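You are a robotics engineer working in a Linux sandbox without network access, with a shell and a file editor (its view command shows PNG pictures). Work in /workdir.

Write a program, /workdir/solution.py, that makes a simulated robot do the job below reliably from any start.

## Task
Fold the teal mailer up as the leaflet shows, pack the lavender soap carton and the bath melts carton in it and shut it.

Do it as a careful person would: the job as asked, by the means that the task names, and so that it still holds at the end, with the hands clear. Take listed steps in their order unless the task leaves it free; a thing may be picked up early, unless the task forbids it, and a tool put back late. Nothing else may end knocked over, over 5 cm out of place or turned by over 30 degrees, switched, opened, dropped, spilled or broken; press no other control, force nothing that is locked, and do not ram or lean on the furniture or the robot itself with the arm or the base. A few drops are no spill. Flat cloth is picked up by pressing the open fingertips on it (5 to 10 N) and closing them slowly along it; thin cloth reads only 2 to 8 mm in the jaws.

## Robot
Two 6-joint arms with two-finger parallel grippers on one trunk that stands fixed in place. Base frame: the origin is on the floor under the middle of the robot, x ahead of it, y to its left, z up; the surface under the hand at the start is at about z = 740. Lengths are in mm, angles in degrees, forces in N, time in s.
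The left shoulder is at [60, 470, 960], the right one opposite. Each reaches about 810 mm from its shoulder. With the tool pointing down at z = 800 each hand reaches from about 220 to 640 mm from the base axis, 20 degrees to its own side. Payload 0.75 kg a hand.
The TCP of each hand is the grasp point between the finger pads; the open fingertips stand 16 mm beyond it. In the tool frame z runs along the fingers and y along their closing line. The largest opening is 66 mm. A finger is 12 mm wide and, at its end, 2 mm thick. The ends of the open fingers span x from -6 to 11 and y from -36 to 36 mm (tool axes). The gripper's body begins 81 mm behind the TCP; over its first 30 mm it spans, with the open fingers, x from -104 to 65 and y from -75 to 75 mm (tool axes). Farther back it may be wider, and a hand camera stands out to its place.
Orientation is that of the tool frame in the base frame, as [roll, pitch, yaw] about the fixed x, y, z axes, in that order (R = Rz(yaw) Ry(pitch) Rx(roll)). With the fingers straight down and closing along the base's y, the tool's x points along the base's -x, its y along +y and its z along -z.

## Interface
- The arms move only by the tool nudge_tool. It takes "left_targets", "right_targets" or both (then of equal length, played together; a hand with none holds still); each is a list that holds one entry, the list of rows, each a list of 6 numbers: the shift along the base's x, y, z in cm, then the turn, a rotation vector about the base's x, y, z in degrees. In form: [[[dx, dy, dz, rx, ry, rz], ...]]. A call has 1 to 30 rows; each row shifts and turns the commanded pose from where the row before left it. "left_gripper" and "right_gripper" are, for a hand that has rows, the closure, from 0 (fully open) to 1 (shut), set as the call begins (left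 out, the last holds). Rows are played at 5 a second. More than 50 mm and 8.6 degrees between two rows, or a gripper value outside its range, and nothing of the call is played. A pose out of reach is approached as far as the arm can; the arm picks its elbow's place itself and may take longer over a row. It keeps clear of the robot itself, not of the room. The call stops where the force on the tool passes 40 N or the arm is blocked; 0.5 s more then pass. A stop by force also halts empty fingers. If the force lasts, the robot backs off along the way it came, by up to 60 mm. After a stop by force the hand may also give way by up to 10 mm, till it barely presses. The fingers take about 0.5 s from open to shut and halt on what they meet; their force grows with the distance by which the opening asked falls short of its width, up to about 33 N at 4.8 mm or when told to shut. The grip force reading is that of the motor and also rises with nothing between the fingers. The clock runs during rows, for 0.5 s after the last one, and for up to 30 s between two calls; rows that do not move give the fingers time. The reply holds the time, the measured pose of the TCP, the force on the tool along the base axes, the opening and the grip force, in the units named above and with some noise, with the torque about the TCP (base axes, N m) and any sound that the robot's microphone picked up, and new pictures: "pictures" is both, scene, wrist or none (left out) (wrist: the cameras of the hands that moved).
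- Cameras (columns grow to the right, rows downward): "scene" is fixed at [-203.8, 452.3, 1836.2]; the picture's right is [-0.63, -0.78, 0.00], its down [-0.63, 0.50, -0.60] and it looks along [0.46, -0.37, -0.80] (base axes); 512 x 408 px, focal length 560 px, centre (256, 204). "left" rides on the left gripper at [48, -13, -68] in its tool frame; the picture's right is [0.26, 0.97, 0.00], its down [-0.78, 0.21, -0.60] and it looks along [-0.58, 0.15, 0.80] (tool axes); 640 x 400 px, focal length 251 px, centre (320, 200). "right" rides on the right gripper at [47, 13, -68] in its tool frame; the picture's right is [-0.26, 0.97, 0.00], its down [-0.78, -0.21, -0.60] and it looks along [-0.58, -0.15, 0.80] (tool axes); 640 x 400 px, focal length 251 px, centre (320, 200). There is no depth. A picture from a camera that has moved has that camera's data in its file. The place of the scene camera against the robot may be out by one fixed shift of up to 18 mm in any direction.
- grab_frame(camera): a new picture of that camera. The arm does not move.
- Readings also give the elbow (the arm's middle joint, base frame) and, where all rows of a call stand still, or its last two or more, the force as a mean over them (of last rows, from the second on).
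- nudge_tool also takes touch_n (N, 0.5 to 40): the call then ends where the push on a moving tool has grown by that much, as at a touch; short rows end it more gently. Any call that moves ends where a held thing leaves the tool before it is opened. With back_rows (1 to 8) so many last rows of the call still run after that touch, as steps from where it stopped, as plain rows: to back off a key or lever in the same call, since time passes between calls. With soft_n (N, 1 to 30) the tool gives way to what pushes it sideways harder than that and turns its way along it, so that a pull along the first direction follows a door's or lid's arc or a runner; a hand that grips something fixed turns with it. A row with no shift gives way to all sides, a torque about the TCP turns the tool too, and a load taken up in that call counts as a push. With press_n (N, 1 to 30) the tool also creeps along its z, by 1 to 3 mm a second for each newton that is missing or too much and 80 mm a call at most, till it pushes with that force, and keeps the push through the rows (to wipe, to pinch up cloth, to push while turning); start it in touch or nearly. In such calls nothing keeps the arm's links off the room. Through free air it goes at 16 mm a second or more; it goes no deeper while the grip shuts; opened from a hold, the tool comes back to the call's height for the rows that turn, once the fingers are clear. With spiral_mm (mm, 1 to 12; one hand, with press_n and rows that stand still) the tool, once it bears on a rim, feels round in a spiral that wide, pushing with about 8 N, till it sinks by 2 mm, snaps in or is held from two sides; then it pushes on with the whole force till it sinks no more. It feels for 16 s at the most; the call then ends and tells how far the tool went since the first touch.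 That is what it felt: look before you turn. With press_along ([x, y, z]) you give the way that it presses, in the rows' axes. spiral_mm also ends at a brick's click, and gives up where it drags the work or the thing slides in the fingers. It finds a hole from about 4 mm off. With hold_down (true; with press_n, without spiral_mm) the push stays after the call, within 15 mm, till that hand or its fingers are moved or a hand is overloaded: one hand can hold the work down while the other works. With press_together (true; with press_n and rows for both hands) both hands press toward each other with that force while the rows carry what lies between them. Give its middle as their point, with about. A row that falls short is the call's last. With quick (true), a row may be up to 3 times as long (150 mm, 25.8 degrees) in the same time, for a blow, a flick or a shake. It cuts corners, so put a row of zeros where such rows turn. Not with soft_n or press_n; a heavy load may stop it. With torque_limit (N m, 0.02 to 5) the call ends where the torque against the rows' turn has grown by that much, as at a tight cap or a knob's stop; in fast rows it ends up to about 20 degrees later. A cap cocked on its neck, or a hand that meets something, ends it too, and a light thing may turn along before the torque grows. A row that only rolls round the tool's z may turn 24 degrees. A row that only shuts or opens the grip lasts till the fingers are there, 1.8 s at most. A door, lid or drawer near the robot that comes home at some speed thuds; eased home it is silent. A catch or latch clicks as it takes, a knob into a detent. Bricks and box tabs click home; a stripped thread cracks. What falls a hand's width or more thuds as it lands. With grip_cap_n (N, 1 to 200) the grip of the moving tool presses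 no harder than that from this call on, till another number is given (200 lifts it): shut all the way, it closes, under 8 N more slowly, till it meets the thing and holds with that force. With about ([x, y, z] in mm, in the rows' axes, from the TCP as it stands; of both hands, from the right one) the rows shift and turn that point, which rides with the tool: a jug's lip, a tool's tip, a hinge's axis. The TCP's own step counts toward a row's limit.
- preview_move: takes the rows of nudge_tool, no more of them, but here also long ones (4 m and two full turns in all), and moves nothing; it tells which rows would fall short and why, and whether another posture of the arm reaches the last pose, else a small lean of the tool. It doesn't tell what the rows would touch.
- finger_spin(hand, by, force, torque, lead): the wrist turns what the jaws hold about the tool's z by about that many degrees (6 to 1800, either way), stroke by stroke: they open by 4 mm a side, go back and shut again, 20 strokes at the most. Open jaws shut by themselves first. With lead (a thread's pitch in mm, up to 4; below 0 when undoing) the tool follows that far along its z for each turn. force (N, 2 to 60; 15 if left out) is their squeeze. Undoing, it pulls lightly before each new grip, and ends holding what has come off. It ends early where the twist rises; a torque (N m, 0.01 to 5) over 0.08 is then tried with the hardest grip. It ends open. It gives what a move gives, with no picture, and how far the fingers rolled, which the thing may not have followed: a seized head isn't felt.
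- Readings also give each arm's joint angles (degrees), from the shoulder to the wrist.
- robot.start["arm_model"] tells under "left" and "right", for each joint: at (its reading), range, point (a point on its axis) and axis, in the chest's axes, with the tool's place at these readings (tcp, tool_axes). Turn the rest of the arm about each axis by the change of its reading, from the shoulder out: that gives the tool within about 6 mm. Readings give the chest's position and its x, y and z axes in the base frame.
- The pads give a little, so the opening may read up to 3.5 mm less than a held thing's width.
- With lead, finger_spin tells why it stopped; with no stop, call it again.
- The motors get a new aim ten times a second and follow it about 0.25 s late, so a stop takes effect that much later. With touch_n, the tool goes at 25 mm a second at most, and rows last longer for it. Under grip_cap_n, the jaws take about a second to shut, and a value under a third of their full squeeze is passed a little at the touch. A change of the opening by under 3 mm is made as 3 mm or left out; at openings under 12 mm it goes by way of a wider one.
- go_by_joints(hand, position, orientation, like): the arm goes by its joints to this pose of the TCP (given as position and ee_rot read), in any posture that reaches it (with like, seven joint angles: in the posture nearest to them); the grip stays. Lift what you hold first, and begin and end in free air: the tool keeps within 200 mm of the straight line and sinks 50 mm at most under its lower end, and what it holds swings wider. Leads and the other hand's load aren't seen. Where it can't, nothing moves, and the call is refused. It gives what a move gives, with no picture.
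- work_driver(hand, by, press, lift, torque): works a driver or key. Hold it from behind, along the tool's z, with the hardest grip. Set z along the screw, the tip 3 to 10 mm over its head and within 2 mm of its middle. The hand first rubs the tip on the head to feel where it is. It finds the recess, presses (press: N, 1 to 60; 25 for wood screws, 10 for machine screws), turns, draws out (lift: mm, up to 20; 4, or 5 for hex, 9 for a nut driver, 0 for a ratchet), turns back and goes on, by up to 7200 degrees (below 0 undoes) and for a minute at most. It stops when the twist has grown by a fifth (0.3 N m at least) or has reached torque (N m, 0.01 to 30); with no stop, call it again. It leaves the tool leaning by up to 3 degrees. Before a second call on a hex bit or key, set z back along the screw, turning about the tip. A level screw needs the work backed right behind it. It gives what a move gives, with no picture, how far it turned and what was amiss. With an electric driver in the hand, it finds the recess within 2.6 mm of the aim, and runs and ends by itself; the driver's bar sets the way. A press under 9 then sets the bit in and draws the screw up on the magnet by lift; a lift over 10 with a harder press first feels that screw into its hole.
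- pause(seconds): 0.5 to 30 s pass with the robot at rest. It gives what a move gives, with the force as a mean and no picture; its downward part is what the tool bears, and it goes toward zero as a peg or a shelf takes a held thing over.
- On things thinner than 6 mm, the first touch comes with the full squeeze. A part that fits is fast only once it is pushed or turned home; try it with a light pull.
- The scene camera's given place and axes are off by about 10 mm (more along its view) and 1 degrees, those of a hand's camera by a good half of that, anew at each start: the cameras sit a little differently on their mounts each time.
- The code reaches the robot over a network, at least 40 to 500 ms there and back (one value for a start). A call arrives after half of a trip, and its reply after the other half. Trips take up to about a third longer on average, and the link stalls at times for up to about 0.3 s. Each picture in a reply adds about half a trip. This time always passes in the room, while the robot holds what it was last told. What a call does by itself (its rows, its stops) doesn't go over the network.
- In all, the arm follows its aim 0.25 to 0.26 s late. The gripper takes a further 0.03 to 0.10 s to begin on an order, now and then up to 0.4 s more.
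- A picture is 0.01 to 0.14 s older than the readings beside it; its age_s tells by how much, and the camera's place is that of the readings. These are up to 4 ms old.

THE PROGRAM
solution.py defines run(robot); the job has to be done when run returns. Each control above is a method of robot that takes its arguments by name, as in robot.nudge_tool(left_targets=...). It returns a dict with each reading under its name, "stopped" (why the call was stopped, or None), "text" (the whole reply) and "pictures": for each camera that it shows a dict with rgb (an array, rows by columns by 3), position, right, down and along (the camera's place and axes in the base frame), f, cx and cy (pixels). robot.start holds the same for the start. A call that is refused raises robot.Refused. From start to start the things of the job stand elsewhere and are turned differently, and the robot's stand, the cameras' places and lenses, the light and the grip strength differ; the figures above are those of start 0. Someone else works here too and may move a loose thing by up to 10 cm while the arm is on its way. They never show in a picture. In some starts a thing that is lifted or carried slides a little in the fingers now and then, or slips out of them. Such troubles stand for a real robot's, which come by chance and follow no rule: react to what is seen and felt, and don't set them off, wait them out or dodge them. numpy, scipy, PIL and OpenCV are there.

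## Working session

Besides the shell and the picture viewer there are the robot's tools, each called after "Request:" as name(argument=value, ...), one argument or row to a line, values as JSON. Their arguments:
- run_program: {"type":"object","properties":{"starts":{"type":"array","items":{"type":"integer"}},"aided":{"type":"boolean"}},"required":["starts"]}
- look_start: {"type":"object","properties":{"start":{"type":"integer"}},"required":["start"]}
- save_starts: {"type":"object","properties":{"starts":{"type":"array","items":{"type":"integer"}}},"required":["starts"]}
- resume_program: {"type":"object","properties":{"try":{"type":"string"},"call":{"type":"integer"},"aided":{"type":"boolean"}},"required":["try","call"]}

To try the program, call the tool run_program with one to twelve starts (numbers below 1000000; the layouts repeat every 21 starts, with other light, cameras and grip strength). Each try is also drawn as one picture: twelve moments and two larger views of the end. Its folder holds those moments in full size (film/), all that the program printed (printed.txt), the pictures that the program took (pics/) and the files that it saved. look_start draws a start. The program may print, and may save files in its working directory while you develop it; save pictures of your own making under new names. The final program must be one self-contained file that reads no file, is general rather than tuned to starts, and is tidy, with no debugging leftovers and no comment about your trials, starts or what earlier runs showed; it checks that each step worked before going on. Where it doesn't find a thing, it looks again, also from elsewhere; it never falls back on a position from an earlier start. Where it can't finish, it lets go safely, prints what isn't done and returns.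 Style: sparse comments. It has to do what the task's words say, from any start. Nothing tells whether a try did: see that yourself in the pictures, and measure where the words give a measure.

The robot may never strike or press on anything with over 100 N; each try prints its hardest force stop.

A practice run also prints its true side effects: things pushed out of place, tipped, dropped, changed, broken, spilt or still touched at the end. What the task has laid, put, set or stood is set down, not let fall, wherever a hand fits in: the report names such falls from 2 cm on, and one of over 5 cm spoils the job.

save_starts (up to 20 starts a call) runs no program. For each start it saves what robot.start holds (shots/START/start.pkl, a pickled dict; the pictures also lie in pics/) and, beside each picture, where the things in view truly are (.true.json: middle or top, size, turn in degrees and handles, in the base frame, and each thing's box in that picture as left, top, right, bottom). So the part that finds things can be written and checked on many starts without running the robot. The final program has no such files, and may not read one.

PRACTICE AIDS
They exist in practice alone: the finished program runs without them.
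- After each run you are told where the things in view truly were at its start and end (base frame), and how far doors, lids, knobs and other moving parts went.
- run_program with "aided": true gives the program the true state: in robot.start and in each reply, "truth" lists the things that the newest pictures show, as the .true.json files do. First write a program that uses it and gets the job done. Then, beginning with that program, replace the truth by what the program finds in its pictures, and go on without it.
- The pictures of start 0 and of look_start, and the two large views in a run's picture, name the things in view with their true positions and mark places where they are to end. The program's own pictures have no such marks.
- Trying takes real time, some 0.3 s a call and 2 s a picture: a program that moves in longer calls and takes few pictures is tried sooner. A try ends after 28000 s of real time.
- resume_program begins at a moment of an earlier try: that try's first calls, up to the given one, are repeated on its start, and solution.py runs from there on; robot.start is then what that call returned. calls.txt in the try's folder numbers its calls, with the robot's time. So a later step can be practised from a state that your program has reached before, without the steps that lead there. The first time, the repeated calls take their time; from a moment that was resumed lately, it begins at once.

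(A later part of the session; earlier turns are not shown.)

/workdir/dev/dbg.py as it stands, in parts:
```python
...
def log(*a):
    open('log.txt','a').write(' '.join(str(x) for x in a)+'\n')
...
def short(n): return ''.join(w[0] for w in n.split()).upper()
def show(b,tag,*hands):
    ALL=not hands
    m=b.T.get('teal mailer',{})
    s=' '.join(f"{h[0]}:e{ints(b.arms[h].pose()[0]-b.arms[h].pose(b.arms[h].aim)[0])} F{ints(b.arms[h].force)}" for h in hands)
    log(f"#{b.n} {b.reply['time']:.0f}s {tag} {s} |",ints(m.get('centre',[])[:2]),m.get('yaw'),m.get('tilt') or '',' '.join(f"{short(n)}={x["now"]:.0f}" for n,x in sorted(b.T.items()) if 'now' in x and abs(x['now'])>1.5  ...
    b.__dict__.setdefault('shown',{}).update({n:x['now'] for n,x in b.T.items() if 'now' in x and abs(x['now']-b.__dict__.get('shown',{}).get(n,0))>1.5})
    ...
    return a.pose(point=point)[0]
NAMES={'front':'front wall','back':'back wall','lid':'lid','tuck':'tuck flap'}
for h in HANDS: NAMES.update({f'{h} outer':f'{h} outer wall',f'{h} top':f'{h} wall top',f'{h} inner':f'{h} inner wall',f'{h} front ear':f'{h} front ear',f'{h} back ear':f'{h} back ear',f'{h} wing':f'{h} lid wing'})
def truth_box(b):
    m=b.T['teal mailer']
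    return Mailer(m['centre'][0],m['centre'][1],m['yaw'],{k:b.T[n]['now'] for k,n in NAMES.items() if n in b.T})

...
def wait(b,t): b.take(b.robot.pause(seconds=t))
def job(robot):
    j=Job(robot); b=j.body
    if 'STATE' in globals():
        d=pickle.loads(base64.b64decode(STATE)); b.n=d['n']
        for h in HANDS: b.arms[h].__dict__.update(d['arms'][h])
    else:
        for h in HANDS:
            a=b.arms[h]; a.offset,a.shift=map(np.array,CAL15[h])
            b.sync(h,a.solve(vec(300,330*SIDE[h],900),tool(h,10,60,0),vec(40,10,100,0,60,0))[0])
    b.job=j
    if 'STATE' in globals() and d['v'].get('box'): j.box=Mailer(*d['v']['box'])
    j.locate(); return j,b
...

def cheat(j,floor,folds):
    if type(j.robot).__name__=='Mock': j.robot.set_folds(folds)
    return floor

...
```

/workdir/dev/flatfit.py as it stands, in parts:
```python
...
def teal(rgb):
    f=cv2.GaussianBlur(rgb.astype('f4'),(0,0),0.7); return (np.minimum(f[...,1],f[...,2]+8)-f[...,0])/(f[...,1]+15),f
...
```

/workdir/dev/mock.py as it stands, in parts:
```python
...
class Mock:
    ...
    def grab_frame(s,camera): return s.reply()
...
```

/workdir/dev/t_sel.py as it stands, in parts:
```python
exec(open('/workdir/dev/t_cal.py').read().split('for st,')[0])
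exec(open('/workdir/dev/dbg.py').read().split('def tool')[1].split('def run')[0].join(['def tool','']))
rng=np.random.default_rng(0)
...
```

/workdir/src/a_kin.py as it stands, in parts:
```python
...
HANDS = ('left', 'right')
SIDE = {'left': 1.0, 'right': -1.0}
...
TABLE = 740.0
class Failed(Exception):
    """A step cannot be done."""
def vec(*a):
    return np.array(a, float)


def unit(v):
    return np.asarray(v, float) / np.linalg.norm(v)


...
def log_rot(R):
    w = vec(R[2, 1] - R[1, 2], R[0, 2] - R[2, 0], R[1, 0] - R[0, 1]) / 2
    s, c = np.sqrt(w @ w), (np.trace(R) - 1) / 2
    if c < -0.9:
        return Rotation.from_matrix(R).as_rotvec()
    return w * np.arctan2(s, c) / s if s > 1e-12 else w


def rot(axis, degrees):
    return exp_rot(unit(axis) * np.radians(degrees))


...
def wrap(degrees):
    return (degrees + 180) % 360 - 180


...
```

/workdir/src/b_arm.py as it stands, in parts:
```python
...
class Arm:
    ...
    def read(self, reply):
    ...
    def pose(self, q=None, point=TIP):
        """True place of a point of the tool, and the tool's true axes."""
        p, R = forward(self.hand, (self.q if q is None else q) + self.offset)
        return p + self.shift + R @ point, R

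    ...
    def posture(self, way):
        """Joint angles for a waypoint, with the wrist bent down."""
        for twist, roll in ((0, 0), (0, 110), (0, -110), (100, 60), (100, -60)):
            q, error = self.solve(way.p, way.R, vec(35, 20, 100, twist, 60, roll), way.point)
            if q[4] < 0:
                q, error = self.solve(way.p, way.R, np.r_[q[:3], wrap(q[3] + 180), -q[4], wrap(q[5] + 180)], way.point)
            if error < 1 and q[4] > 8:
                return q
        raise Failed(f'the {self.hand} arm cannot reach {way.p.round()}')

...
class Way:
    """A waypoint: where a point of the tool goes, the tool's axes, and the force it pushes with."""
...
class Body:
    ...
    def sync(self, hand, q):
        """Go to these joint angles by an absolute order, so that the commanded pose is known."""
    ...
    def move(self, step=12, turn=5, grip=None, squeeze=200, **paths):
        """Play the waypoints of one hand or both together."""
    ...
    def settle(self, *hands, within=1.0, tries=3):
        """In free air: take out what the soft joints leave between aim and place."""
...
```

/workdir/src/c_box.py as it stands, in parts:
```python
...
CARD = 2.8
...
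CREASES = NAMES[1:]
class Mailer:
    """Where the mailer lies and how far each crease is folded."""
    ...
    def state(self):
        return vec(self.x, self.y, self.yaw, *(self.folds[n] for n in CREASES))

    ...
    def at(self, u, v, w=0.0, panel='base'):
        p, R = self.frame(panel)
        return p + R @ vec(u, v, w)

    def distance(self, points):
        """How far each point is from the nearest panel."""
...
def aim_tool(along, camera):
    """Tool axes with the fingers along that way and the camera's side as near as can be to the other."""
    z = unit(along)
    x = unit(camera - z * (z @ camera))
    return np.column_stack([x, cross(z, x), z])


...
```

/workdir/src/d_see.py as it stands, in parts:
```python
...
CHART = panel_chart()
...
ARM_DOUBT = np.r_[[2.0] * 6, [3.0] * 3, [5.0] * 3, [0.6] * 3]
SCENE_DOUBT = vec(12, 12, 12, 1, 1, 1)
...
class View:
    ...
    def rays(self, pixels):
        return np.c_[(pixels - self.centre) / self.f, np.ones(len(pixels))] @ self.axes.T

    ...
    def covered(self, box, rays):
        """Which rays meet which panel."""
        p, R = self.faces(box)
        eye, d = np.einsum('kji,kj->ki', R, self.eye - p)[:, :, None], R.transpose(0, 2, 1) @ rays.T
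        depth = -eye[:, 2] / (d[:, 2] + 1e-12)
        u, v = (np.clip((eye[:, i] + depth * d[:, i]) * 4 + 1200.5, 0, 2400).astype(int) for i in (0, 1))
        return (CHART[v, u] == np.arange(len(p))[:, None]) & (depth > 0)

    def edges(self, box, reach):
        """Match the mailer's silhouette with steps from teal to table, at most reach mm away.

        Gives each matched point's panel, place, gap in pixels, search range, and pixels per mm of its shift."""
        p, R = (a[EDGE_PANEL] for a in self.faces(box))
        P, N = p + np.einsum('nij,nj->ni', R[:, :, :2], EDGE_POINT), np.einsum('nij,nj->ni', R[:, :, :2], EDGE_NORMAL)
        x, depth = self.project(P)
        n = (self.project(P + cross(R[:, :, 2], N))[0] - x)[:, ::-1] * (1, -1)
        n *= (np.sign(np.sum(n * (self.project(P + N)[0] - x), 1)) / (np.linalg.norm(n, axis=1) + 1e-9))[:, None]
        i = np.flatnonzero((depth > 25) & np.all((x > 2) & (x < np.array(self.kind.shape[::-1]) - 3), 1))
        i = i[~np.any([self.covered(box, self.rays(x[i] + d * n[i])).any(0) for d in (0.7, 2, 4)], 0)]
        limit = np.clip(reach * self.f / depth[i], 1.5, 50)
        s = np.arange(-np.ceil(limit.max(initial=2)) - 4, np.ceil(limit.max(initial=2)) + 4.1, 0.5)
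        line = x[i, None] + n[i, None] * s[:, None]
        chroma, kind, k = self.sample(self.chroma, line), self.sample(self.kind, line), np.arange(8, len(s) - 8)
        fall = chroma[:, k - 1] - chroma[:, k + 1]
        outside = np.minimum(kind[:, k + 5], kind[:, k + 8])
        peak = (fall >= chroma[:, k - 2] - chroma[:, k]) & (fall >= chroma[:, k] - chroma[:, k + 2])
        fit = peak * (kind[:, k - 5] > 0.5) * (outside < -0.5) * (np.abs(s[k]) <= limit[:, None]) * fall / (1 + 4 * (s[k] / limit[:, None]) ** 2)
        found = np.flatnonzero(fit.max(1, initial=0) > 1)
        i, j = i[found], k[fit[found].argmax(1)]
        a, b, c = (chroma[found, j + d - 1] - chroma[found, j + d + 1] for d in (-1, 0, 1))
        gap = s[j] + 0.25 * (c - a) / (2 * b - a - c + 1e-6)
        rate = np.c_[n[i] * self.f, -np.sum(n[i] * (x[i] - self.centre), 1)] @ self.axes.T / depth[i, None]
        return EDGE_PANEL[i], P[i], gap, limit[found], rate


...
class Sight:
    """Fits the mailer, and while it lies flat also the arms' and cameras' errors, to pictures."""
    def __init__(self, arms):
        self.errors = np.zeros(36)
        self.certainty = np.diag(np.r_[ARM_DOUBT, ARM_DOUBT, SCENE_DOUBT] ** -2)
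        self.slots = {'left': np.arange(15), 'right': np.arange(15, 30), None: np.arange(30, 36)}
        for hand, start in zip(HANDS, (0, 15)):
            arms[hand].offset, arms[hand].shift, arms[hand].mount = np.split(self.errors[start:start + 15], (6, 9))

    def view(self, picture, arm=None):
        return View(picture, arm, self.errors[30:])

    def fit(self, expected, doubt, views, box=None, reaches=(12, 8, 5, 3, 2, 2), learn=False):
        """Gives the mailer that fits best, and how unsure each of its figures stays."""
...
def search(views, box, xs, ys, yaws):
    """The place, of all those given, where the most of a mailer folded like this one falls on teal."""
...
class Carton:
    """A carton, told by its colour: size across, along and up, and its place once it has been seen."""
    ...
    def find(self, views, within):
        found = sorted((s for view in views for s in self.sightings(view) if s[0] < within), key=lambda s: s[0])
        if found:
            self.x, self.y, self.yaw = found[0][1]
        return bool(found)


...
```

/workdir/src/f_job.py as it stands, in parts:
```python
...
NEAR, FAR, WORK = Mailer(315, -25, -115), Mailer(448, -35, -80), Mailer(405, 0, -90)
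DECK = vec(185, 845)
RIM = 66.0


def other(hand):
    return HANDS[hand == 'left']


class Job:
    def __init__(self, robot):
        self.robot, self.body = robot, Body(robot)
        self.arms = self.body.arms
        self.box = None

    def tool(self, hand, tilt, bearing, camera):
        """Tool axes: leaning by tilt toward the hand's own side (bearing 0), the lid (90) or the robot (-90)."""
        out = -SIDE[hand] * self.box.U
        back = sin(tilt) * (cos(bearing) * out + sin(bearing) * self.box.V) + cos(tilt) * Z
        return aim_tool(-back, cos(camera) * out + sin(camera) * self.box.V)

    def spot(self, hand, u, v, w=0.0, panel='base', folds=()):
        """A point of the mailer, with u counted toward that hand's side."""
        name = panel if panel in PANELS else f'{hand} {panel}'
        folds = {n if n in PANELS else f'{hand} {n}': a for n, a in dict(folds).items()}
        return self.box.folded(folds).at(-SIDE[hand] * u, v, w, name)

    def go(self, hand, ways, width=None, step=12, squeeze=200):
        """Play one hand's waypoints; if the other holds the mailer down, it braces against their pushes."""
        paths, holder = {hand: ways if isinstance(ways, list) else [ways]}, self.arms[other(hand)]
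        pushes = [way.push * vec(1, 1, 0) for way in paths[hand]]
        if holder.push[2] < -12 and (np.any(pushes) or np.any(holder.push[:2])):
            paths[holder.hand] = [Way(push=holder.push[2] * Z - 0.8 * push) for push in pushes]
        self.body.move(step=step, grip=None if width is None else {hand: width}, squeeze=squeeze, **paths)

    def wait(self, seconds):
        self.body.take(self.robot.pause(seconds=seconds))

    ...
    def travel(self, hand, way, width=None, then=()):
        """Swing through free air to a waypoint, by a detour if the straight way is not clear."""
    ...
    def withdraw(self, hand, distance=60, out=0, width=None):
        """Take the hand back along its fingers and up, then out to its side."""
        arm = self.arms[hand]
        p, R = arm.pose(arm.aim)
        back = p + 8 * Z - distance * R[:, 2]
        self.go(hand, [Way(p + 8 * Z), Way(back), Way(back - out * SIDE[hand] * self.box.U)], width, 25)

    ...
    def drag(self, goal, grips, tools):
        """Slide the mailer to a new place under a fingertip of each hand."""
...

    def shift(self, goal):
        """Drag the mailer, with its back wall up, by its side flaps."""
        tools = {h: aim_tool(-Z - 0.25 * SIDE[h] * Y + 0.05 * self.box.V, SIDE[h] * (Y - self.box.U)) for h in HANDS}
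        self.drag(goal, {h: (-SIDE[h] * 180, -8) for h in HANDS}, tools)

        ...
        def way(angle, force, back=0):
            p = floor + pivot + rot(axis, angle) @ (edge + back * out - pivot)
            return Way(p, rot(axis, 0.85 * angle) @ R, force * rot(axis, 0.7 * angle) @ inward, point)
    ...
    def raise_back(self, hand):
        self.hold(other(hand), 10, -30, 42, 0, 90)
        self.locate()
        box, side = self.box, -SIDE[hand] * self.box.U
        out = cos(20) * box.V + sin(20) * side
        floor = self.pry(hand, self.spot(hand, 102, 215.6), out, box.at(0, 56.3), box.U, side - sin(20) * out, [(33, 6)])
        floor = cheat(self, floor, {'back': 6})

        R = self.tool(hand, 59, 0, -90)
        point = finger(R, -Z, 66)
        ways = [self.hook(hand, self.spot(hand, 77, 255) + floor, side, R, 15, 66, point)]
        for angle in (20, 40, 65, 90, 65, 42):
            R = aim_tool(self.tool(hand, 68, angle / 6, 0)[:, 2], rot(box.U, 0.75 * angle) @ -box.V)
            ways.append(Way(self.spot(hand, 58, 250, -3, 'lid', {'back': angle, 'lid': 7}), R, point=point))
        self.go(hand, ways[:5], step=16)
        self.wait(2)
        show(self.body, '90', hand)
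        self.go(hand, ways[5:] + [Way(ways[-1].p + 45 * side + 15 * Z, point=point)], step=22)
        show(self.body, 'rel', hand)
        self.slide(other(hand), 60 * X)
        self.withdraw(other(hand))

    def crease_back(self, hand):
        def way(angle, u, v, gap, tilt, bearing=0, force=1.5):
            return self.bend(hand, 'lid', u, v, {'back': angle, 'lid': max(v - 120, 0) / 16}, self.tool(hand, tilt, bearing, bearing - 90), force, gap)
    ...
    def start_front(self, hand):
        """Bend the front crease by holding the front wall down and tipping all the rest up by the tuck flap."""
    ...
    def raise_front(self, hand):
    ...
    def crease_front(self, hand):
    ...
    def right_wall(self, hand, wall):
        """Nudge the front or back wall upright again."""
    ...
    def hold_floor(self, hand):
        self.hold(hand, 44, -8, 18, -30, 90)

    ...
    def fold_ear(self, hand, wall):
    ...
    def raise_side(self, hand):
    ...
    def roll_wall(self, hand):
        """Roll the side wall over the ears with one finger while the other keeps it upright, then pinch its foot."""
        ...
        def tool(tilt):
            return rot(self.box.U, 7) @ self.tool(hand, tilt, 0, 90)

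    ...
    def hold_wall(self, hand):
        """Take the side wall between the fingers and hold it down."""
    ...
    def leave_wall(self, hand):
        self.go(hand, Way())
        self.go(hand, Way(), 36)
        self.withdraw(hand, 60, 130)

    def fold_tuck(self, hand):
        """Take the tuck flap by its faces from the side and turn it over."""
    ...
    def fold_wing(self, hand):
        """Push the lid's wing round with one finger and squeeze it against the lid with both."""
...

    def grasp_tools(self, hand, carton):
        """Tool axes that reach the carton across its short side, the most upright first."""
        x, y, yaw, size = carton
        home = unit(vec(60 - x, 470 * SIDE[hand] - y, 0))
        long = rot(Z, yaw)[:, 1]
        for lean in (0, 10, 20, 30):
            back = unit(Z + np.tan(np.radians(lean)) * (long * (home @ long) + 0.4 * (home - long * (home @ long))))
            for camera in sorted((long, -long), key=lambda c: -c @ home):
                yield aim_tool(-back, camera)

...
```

```bash
cd /workdir; python3 - <<'E'
s=open('src/b_arm.py').read()
s=s.replace('''        """Joint angles for a waypoint, with the wrist bent down."""
''','''        """Joint angles for a waypoint, with the wrist bent down."""
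        if way.q is not None:
            return way.q
''')
open('src/b_arm.py','w').write(s)
s=open('src/f_job.py').read()
s=s.replace("floor = cheat(self, floor, ","cheat(self, floor, ")
s=s.replace('''RIM = 66.0
''','''RIM = 66.0
LOOKS = np.array([(21, -3, 121, 59, 58, -11), (36, -6, 111, 25, 54, -44), (43, 3, 97, 25, 60, 34)], float)
SURVEY = np.array([(17, 34, 102, 57, 71, 111), (35, 41, 84, 6, 102, -56), (3, 12, 145, 86, 49, -56), (34, 39, 77, 33, 57, -122),
                   (39, 28, 97, 3, 25, 11), (58, 36, 98, -52, 60, -74), (74, -7, 136, -69, 54, -9), LOOKS[0]])
FLAT = np.r_[50, 50, 20, [0.2] * len(CREASES)]
''')
s=s.replace('''        self.box = None
''','''        self.sight, self.box = Sight(self.arms), None
        self.cartons = {}

    def view(self, camera):
        reply = self.robot.grab_frame(camera=camera)
        return self.sight.view(reply['pictures'][camera], self.arms.get(camera))

    def look(self, posture):
        """Pictures from all cameras, with each hand that is free in that posture."""
        for hand, arm in self.arms.items():
            if not arm.push.any() and (arm.adrift or np.abs(arm.aim - posture).max() > 1):
                self.travel(hand, Way(q=posture), 66)
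        return [self.view(camera) for camera in (*HANDS, 'scene')]

    def survey(self):
        """Look at the flat blank from many sides, which tells where it is and how the arms and cameras err."""
        for hand in HANDS:
            self.body.sync(hand, LOOKS[0])
        for _ in range(3):
            views = []
            for k, q in enumerate(SURVEY):
                self.body.move(step=45, turn=12, grip=dict.fromkeys(HANDS, 66), **dict.fromkeys(HANDS, [Way(q=q), Way(q=q), Way()]))
                views += [self.view(camera) for camera in (*HANDS, 'scene')[:2 + k % 2]]
            box = search(views[-8:], Mailer(0, 0, 0), range(170, 540, 20), range(-300, 301, 20), range(-180, 180, 10))
            box = self.sight.fit(box, FLAT, views, reaches=(40, 30, 25, 20, 15, 10, 7, 5, 3, 2, 2, 2), learn=True)[0]
            log('survey', box.state()[:3], [(len(v.gap), round(v.misfit(box), 2)) for v in views])
            if max(view.misfit(box) for view in views) < 0.15:
                break
            self.sight.forget(views)
        else:
            raise Failed('the flat mailer was not found')
        self.box = box
        cartons = Carton('lavender soap carton', (52, 76, 19), lavender), Carton('bath melts carton', (46, 70, 18), yellow)
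        for carton in cartons:
            if not carton.find(views, 2.2):
                self.seek(carton)
        self.cartons = dict(zip(HANDS, sorted(cartons, key=lambda c: -c.y)))

    def seek(self, carton):
        """Look for a carton over both sides of the table."""
        views = []
        for x, y, camera in ((400, 330, -X), (300, 400, -X), (400, 230, X)):
            for hand, arm in self.arms.items():
                if not arm.push.any():
                    self.travel(hand, Way(vec(x, y * SIDE[hand], 980), aim_tool(-Z + 0.3 * X, camera + SIDE[hand] * Y)), 66)
            views += [self.view(camera) for camera in (*HANDS, 'scene')]
            if carton.find(views, 2.2):
                return
        if not carton.find(views, 8):
            raise Failed(f'the {carton.name} was not found')
''')
s=s.replace('''    def shift(self, goal):''','''    def bring(self, goal):
        """Drag the flat blank to the goal, turning it by a part of the way at each stroke."""
        inside = np.argwhere(cv2.distanceTransform((CHART[::8, ::8] >= 0).astype('u1'), cv2.DIST_L2, 5) > 11)[::5, ::-1] * 2.0 - 300
        tools = {h: aim_tool(-Z - 0.25 * SIDE[h] * Y, SIDE[h] * Y - X) for h in HANDS}
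        for _ in range(9):
            turn, stage = wrap(goal.yaw - self.box.yaw), goal
            if abs(turn) < 6 and np.linalg.norm(self.box.at(0, 0) - goal.at(0, 0)) < 15:
                return
            if abs(turn) > 50:
                yaw = self.box.yaw + 45 * np.sign(turn)
                span = inside @ rot(Z, yaw)[:2, :2].T
                stage = Mailer(*(vec(365, 0) - (span.min(0) + span.max(0)) / 2), yaw)
            places = np.array([inside @ box.R[:2, :2].T + (box.x, box.y) for box in (self.box, stage)])
            grips = {}
            for h in HANDS:
                best = places.mean(1, keepdims=True) * (0, 0.8) + (370, 140 * SIDE[h])
                grips[h] = inside[(np.sum((places - best) ** 2, 2) + 20 * np.maximum(290 - places[..., 0], 0) ** 2).sum(0).argmin()]
            self.drag(stage, grips, tools)
            self.locate(moved=stage)
        raise Failed('the blank does not slide')

    def shift(self, goal):''')
a=s.index("    def grasp_tools")
s=s[:a]+'''    def pick(self, hand, carton, plan):
        """Look at the carton from just above it and grip it. The plan gives the grasp for where it then lies."""
        arm, grasp = self.arms[hand], plan()
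        for _ in range(5):
            self.travel(hand, Way(grasp.p - 80 * grasp.R[:, 2], grasp.R), 66)
            self.body.settle(hand, within=2)
            if not carton.find([self.view(hand)], 2.2) and not carton.find([self.view('scene')], 2.2):
                self.seek(carton)
                self.travel(hand, Way(q=LOOKS[0]))
            grasp, (p, R) = plan(), arm.pose()
            log('   carton', vec(carton.x, carton.y, carton.yaw), grasp.p - p - 80 * R[:, 2])
            if np.linalg.norm(grasp.p - p - 80 * R[:, 2]) > 20 or np.linalg.norm(log_rot(grasp.R @ R.T)) > 0.3:
                continue
            self.go(hand, Way(grasp.p + 28 * Z, grasp.R))
            self.body.settle(hand)
            self.go(hand, grasp, step=10)
            self.go(hand, Way(), 0, squeeze=9)
            self.wait(0.7)
            show(self.body, f'gripped {arm.width}', hand)
            if self.holds(hand, carton):
                return grasp
            self.go(hand, Way(), 66)
            self.go(hand, Way(grasp.p + 60 * Z))
        raise Failed(f'the {carton.name} could not be gripped')

    def holds(self, hand, carton):
        return -5 < self.arms[hand].width - carton.size[0] < 3

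    def carry(self, hand, carton, ways, step):
        self.body.move(step=step, turn=10, **{hand: ways})
        if not self.holds(hand, carton):
            raise Failed(f'the {carton.name} slipped out')

    def park(self, hand):
        """Set this hand's carton down at the side, out of the way of the folding."""
        arm, carton = self.arms[hand], self.cartons[hand]
        lift = 25 if self.box.folds['back'] < 10 else 105
        spots = np.array([(350, y * SIDE[hand], TABLE + 6) for y in range(410, 511, 20)])
        goal = Way(spots[np.argmax(np.minimum(self.box.distance(spots), 65))])

        def plan():
            p, long = vec(carton.x, carton.y, TABLE + 6), rot(Z, carton.yaw)[:, 1]
            home = unit((vec(60, 470 * SIDE[hand], 0) - p) * (1, 1, 0))
            for lean in (0, 0.2, 0.4, 0.6):
                for camera in sorted((long, -long), key=lambda c: -c @ home):
                    R = aim_tool(-Z - lean * (0.6 * long * (home @ long) + 0.4 * home), camera)
                    for yaw in (90 + 40 * SIDE[hand], -90 + 40 * SIDE[hand]):
                        goal.R = rot(Z, yaw - carton.yaw) @ R
                        try:
                            q = np.array([arm.posture(Way(at, axes)) for at, axes in (
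                                (p, R), (p - 80 * R[:, 2], R), (p + lift * Z, R), (goal.p, goal.R), (goal.p + lift * Z, goal.R))])
                        except Failed:
                            continue
                        if np.abs(q[:, 5]).max() < 160 and q[:, 1].max() < 65 and q[:, 2].min() > 20:
                            return Way(p, R)
            raise Failed(f'the {carton.name} is out of reach')
        grasp = self.pick(hand, carton, plan)
        self.carry(hand, carton, [Way(grasp.p + 10 * Z), Way(grasp.p + lift * Z)], 15)
        ends = arm.aim, arm.posture(Way(goal.p + lift * Z, goal.R))
        ways = [Way(grasp.p + (goal.p - grasp.p) * t + lift * Z, arm.pose(ends[0] + (ends[1] - ends[0]) * t)[1]) for t in np.linspace(0, 1, 7)[1:]]
        self.carry(hand, carton, ways + [Way(goal.p + 18 * Z)], 25)
        self.body.settle(hand, within=1.5)
        self.go(hand, Way(goal.p - Z), step=6)
        self.go(hand, Way(), 66)
        self.withdraw(hand, 75)
        if not carton.find([self.view(hand)], 2.2):
            self.seek(carton)

    def pack(self, hand):
        """Lay this hand's carton on the floor of the box, on its own side."""
        carton, side = self.cartons[hand], -SIDE[hand] * self.box.U
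        there = rot(self.box.U, 10) @ self.tool(hand, 0, 0, 90)

        def plan():
            R = min((rot(Z, carton.yaw - self.box.yaw + flip) @ there for flip in (0, 180)), key=lambda R: np.linalg.norm(log_rot(R @ there.T)))
            return Way(vec(carton.x, carton.y, TABLE + 6) - 4 * unit(R[:, 0] * vec(1, 1, 0)), R)
        p, goal = self.pick(hand, carton, plan).p, self.spot(hand, 58 - carton.size[0] / 2, -3, CARD + 6)
        self.carry(hand, carton, [Way(p + 15 * Z), Way(p + 105 * Z)], 20)
        over = Way(goal + 95 * Z - 20 * self.box.V, there)
        self.carry(hand, carton, [Way(q=self.arms[hand].posture(Way(over.p + 110 * side - 25 * self.box.V, there))), over], 30)
        self.body.settle(hand)
        show(self.body, 'over', hand)
        self.carry(hand, carton, [Way(goal + 70 * Z - 2 * self.box.V), Way(goal + 22 * Z)], 12)
        self.body.settle(hand, within=1.5)
        self.go(hand, Way(goal), step=6)
        show(self.body, 'down', hand)
        self.go(hand, Way(), carton.size[0] + 7)
        self.go(hand, [Way(goal + 30 * Z), Way(goal + 85 * Z - 15 * self.box.V), Way(goal + 95 * Z - 30 * self.box.V + 140 * side)], step=20)
'''
s=s.replace("58 - carton.size[0] / 2","56 - carton.size[0] / 2")
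open('src/f_job.py','w').write(s)
s=open('src/d_see.py').read()
s=s.replace('''    def edges(self, box, reach):''','''    def misfit(self, box):
        """The share of the mailer's picture that is plainly not teal."""
        kind = self.kind[4::8, 4::8]
        v, u = np.nonzero(kind)
        kind = kind[v, u][self.covered(box, self.rays(np.c_[u, v] * 8 + 4)).any(0)]
        return np.sum(kind < 0) / (len(kind) + 20)

    def edges(self, box, reach):''')
s=s.replace('''    def view(self, picture, arm=None):''','''    def forget(self):
        self.errors[:] = 0
        self.certainty = np.diag(np.r_[ARM_DOUBT, ARM_DOUBT, SCENE_DOUBT] ** -2)

    def view(self, picture, arm=None):''')
s=s.replace('''        self.certainty = np.diag(np.r_[ARM_DOUBT, ARM_DOUBT, SCENE_DOUBT] ** -2)
        self.slots''','''        self.forget()
        self.slots''')
open('src/d_see.py','w').write(s)
s=open('src/f_job.py').read().replace("self.sight.forget(views)","self.sight.forget()"); open('src/f_job.py','w').write(s)

s=open('dev/dbg.py').read()
a=s.index("def job(robot):"); b=s.index("def cheat")
s=s[:a]+'''SHOTS=[]; COUNT={'left':0,'right':0,'scene':0}
def view(self,camera):
    r=self.robot.grab_frame(camera=camera); b=self.body; b.n+=1; COUNT[camera]+=1
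    b.T.update({x['name'].replace('teal mailer ',''):x for x in r.get('truth',[])})
    v=self.sight.view(r['pictures'][camera],self.arms.get(camera))
    v.rec=dict(cam=camera,k=COUNT[camera],pic={k:x for k,x in r['pictures'][camera].items() if k!='rgb'},sum=int(r['pictures'][camera]['rgb'].sum()),q=v.arm and v.arm.q,push=v.arm and v.arm.push)
    return v
Job.view=view
def peek(b,*cams):
    for c in cams: b.job.view(c)
def snap(*a,**k): pass
def job(robot):
    j=Job(robot); b=j.body; b.job=j
    if 'STATE' in globals():
        d=pickle.loads(base64.b64decode(STATE)); b.n=d['n']
        for h in HANDS: b.arms[h].__dict__.update({k:x for k,x in d['arms'][h].items() if k not in('offset','shift','mount')})
        j.sight.errors[:]=d['v']['errors']; j.sight.certainty=d['v']['certainty']; j.box=Mailer(*d['v']['box']); j.gauge=d['v']['gauge']
        j.cartons={h:Carton(n,sz,lavender if 'lav' in n else yellow) for h,(n,sz,*_) in d['v']['cartons'].items()}
        for h,c in j.cartons.items(): c.x,c.y,c.yaw=d['v']['cartons'][h][2:]
    return j,b
def checkpoint(b,name):
    j=b.job; x=j.box; v=dict(box=(x.x,x.y,x.yaw,x.folds),errors=j.sight.errors,certainty=j.sight.certainty,gauge=getattr(j,'gauge',None),cartons={h:(c.name,c.size,c.x,c.y,c.yaw) for h,c in j.cartons.items()})
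    pickle.dump(dict(t=b.reply['time'],n=b.n,arms={h:a.__dict__ for h,a in b.arms.items()},v=v),open(name+'.ck','wb')); log('CHECKPOINT',name,b.n,b.reply['time'])
def set_gauge(j):
    t=truth_box(j.body); j.gauge=(t.at(0,0),j.box.at(0,0),wrap(j.box.yaw-t.yaw)); log('gauge',j.box.state()[:3]-t.state()[:3],j.sight.errors)
def gauged(j):
    t=truth_box(j.body); a,b,d=j.gauge; p=b+rot(Z,d)@(t.at(0,0)-a)
    return Mailer(p[0],p[1],t.yaw+d,{**j.box.folds,**{k:t.folds[k] for k,n in NAMES_.items() if n in j.body.T}})
def locate(self,folds={},moved=None):
    views=self.look(LOOKS[int(abs(self.robot.start['pictures']['scene']['f'])*7+len(SHOTS)//2)%2]); t=gauged(self)
    box,sd=self.sight.fit(t,np.r_[4,4,1.5,[1.5]*16],views,reaches=(6,4,3,2,2))
    SHOTS.append(dict(views=[v.rec for v in views],truth=t.state(),seen=[k for k,n in NAMES_.items() if n in self.body.T],errors=self.sight.errors.copy(),certainty=self.sight.certainty,camera={h:a.camera for h,a in self.arms.items()},last=self.box.state(),tag=getattr(self,'tag',''),folds=folds,moved=moved and moved.state(),T=dict(self.body.T)))
    pickle.dump(SHOTS,open('shots.pkl','wb'))
    d=box.state()-t.state(); log('   loc',d[:3],'sd',sd[:3],[len(v.gap) for v in views],' '.join(f'{short(n)}{x:+.0f}' for n,x in zip(CREASES,d[3:]) if abs(x)>2.5))
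    self.box=Mailer(box.x,box.y,box.yaw,t.folds)
Job.locate=locate

'''+s[b:]
s=s.replace("NAMES={'front'","NAMES_={'front'").replace("NAMES.update","NAMES_.update").replace("for k,n in NAMES.items() if n in b.T","for k,n in NAMES_.items() if n in b.T")
open('dev/dbg.py','w').write(s)
E
cat > dev/e42.py <<'E'
def steps(j,b):
    h='right'; o='left'
    def survey(): j.survey(); set_gauge(j); log([(c.name,round(c.x),round(c.y),round(c.yaw)) for c in j.cartons.values()])
    def park():
        for x in HANDS: j.park(x); c=j.cartons[x]; log('parked',vec(c.x,c.y,c.yaw))
    def p1(): j.bring(NEAR)
    def back(): j.raise_back(h)
    def front(): j.start_front(h)
    def back2(): j.crease_back(h)
    def p2(): j.shift(FAR)
    def front1(): j.raise_front(h)
    def front2(): j.crease_front(h)
    def p3(): j.shift(WORK)
    def ears():
        for x in ('left','right'):
            j.hold_floor(other(x)); j.lean(other(x),24); j.locate(); show(b,'leant')
            for wall in ('back','front'):
                j.fold_ear(x,wall); j.locate()
            j.lean(other(x),-24)
            if x=='left': j.withdraw(other(x),80,130)
    def nudge():
        for wall in ('front','back'): j.right_wall(h,wall)
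    def side(): j.raise_side(h)
    def rolled(): j.roll_wall(h)
    def side2(): j.withdraw(o,80,130); j.hold_floor(h); j.locate(); j.raise_side(o)
    def rolled2(): j.roll_wall(o); j.withdraw(h,80,130)
    def packed(): j.pack(o); j.locate(); j.pack(h)
    def tuck(): j.hold_wall(o); j.locate(); j.fold_tuck(h)
    def wing1(): j.fold_wing(h); j.leave_wall(o)
    def wing2(): j.hold_wall(h); j.locate(); j.fold_wing(o); j.leave_wall(h)
    def shut(): j.shut(o)
    return [survey,park,p1,back,front,back2,p2,front1,front2,p3,ears,nudge,side,rolled,side2,rolled2,packed,tuck,wing1,wing2,shut]
def main(robot):
    j,b=job(robot); S=steps(j,b); names=[f.__name__ for f in S]
    for f in S[names.index(FIRST):names.index(LAST)+1]:
        j.tag=f.__name__; f(); j.tag+=' done'
        if f.__name__ not in('survey','p1'): j.locate()
        show(b,'== '+f.__name__); checkpoint(b,f.__name__)
E
sh dev/mk2.sh dev/e42.py survey p1
```

```text
(no output)
```

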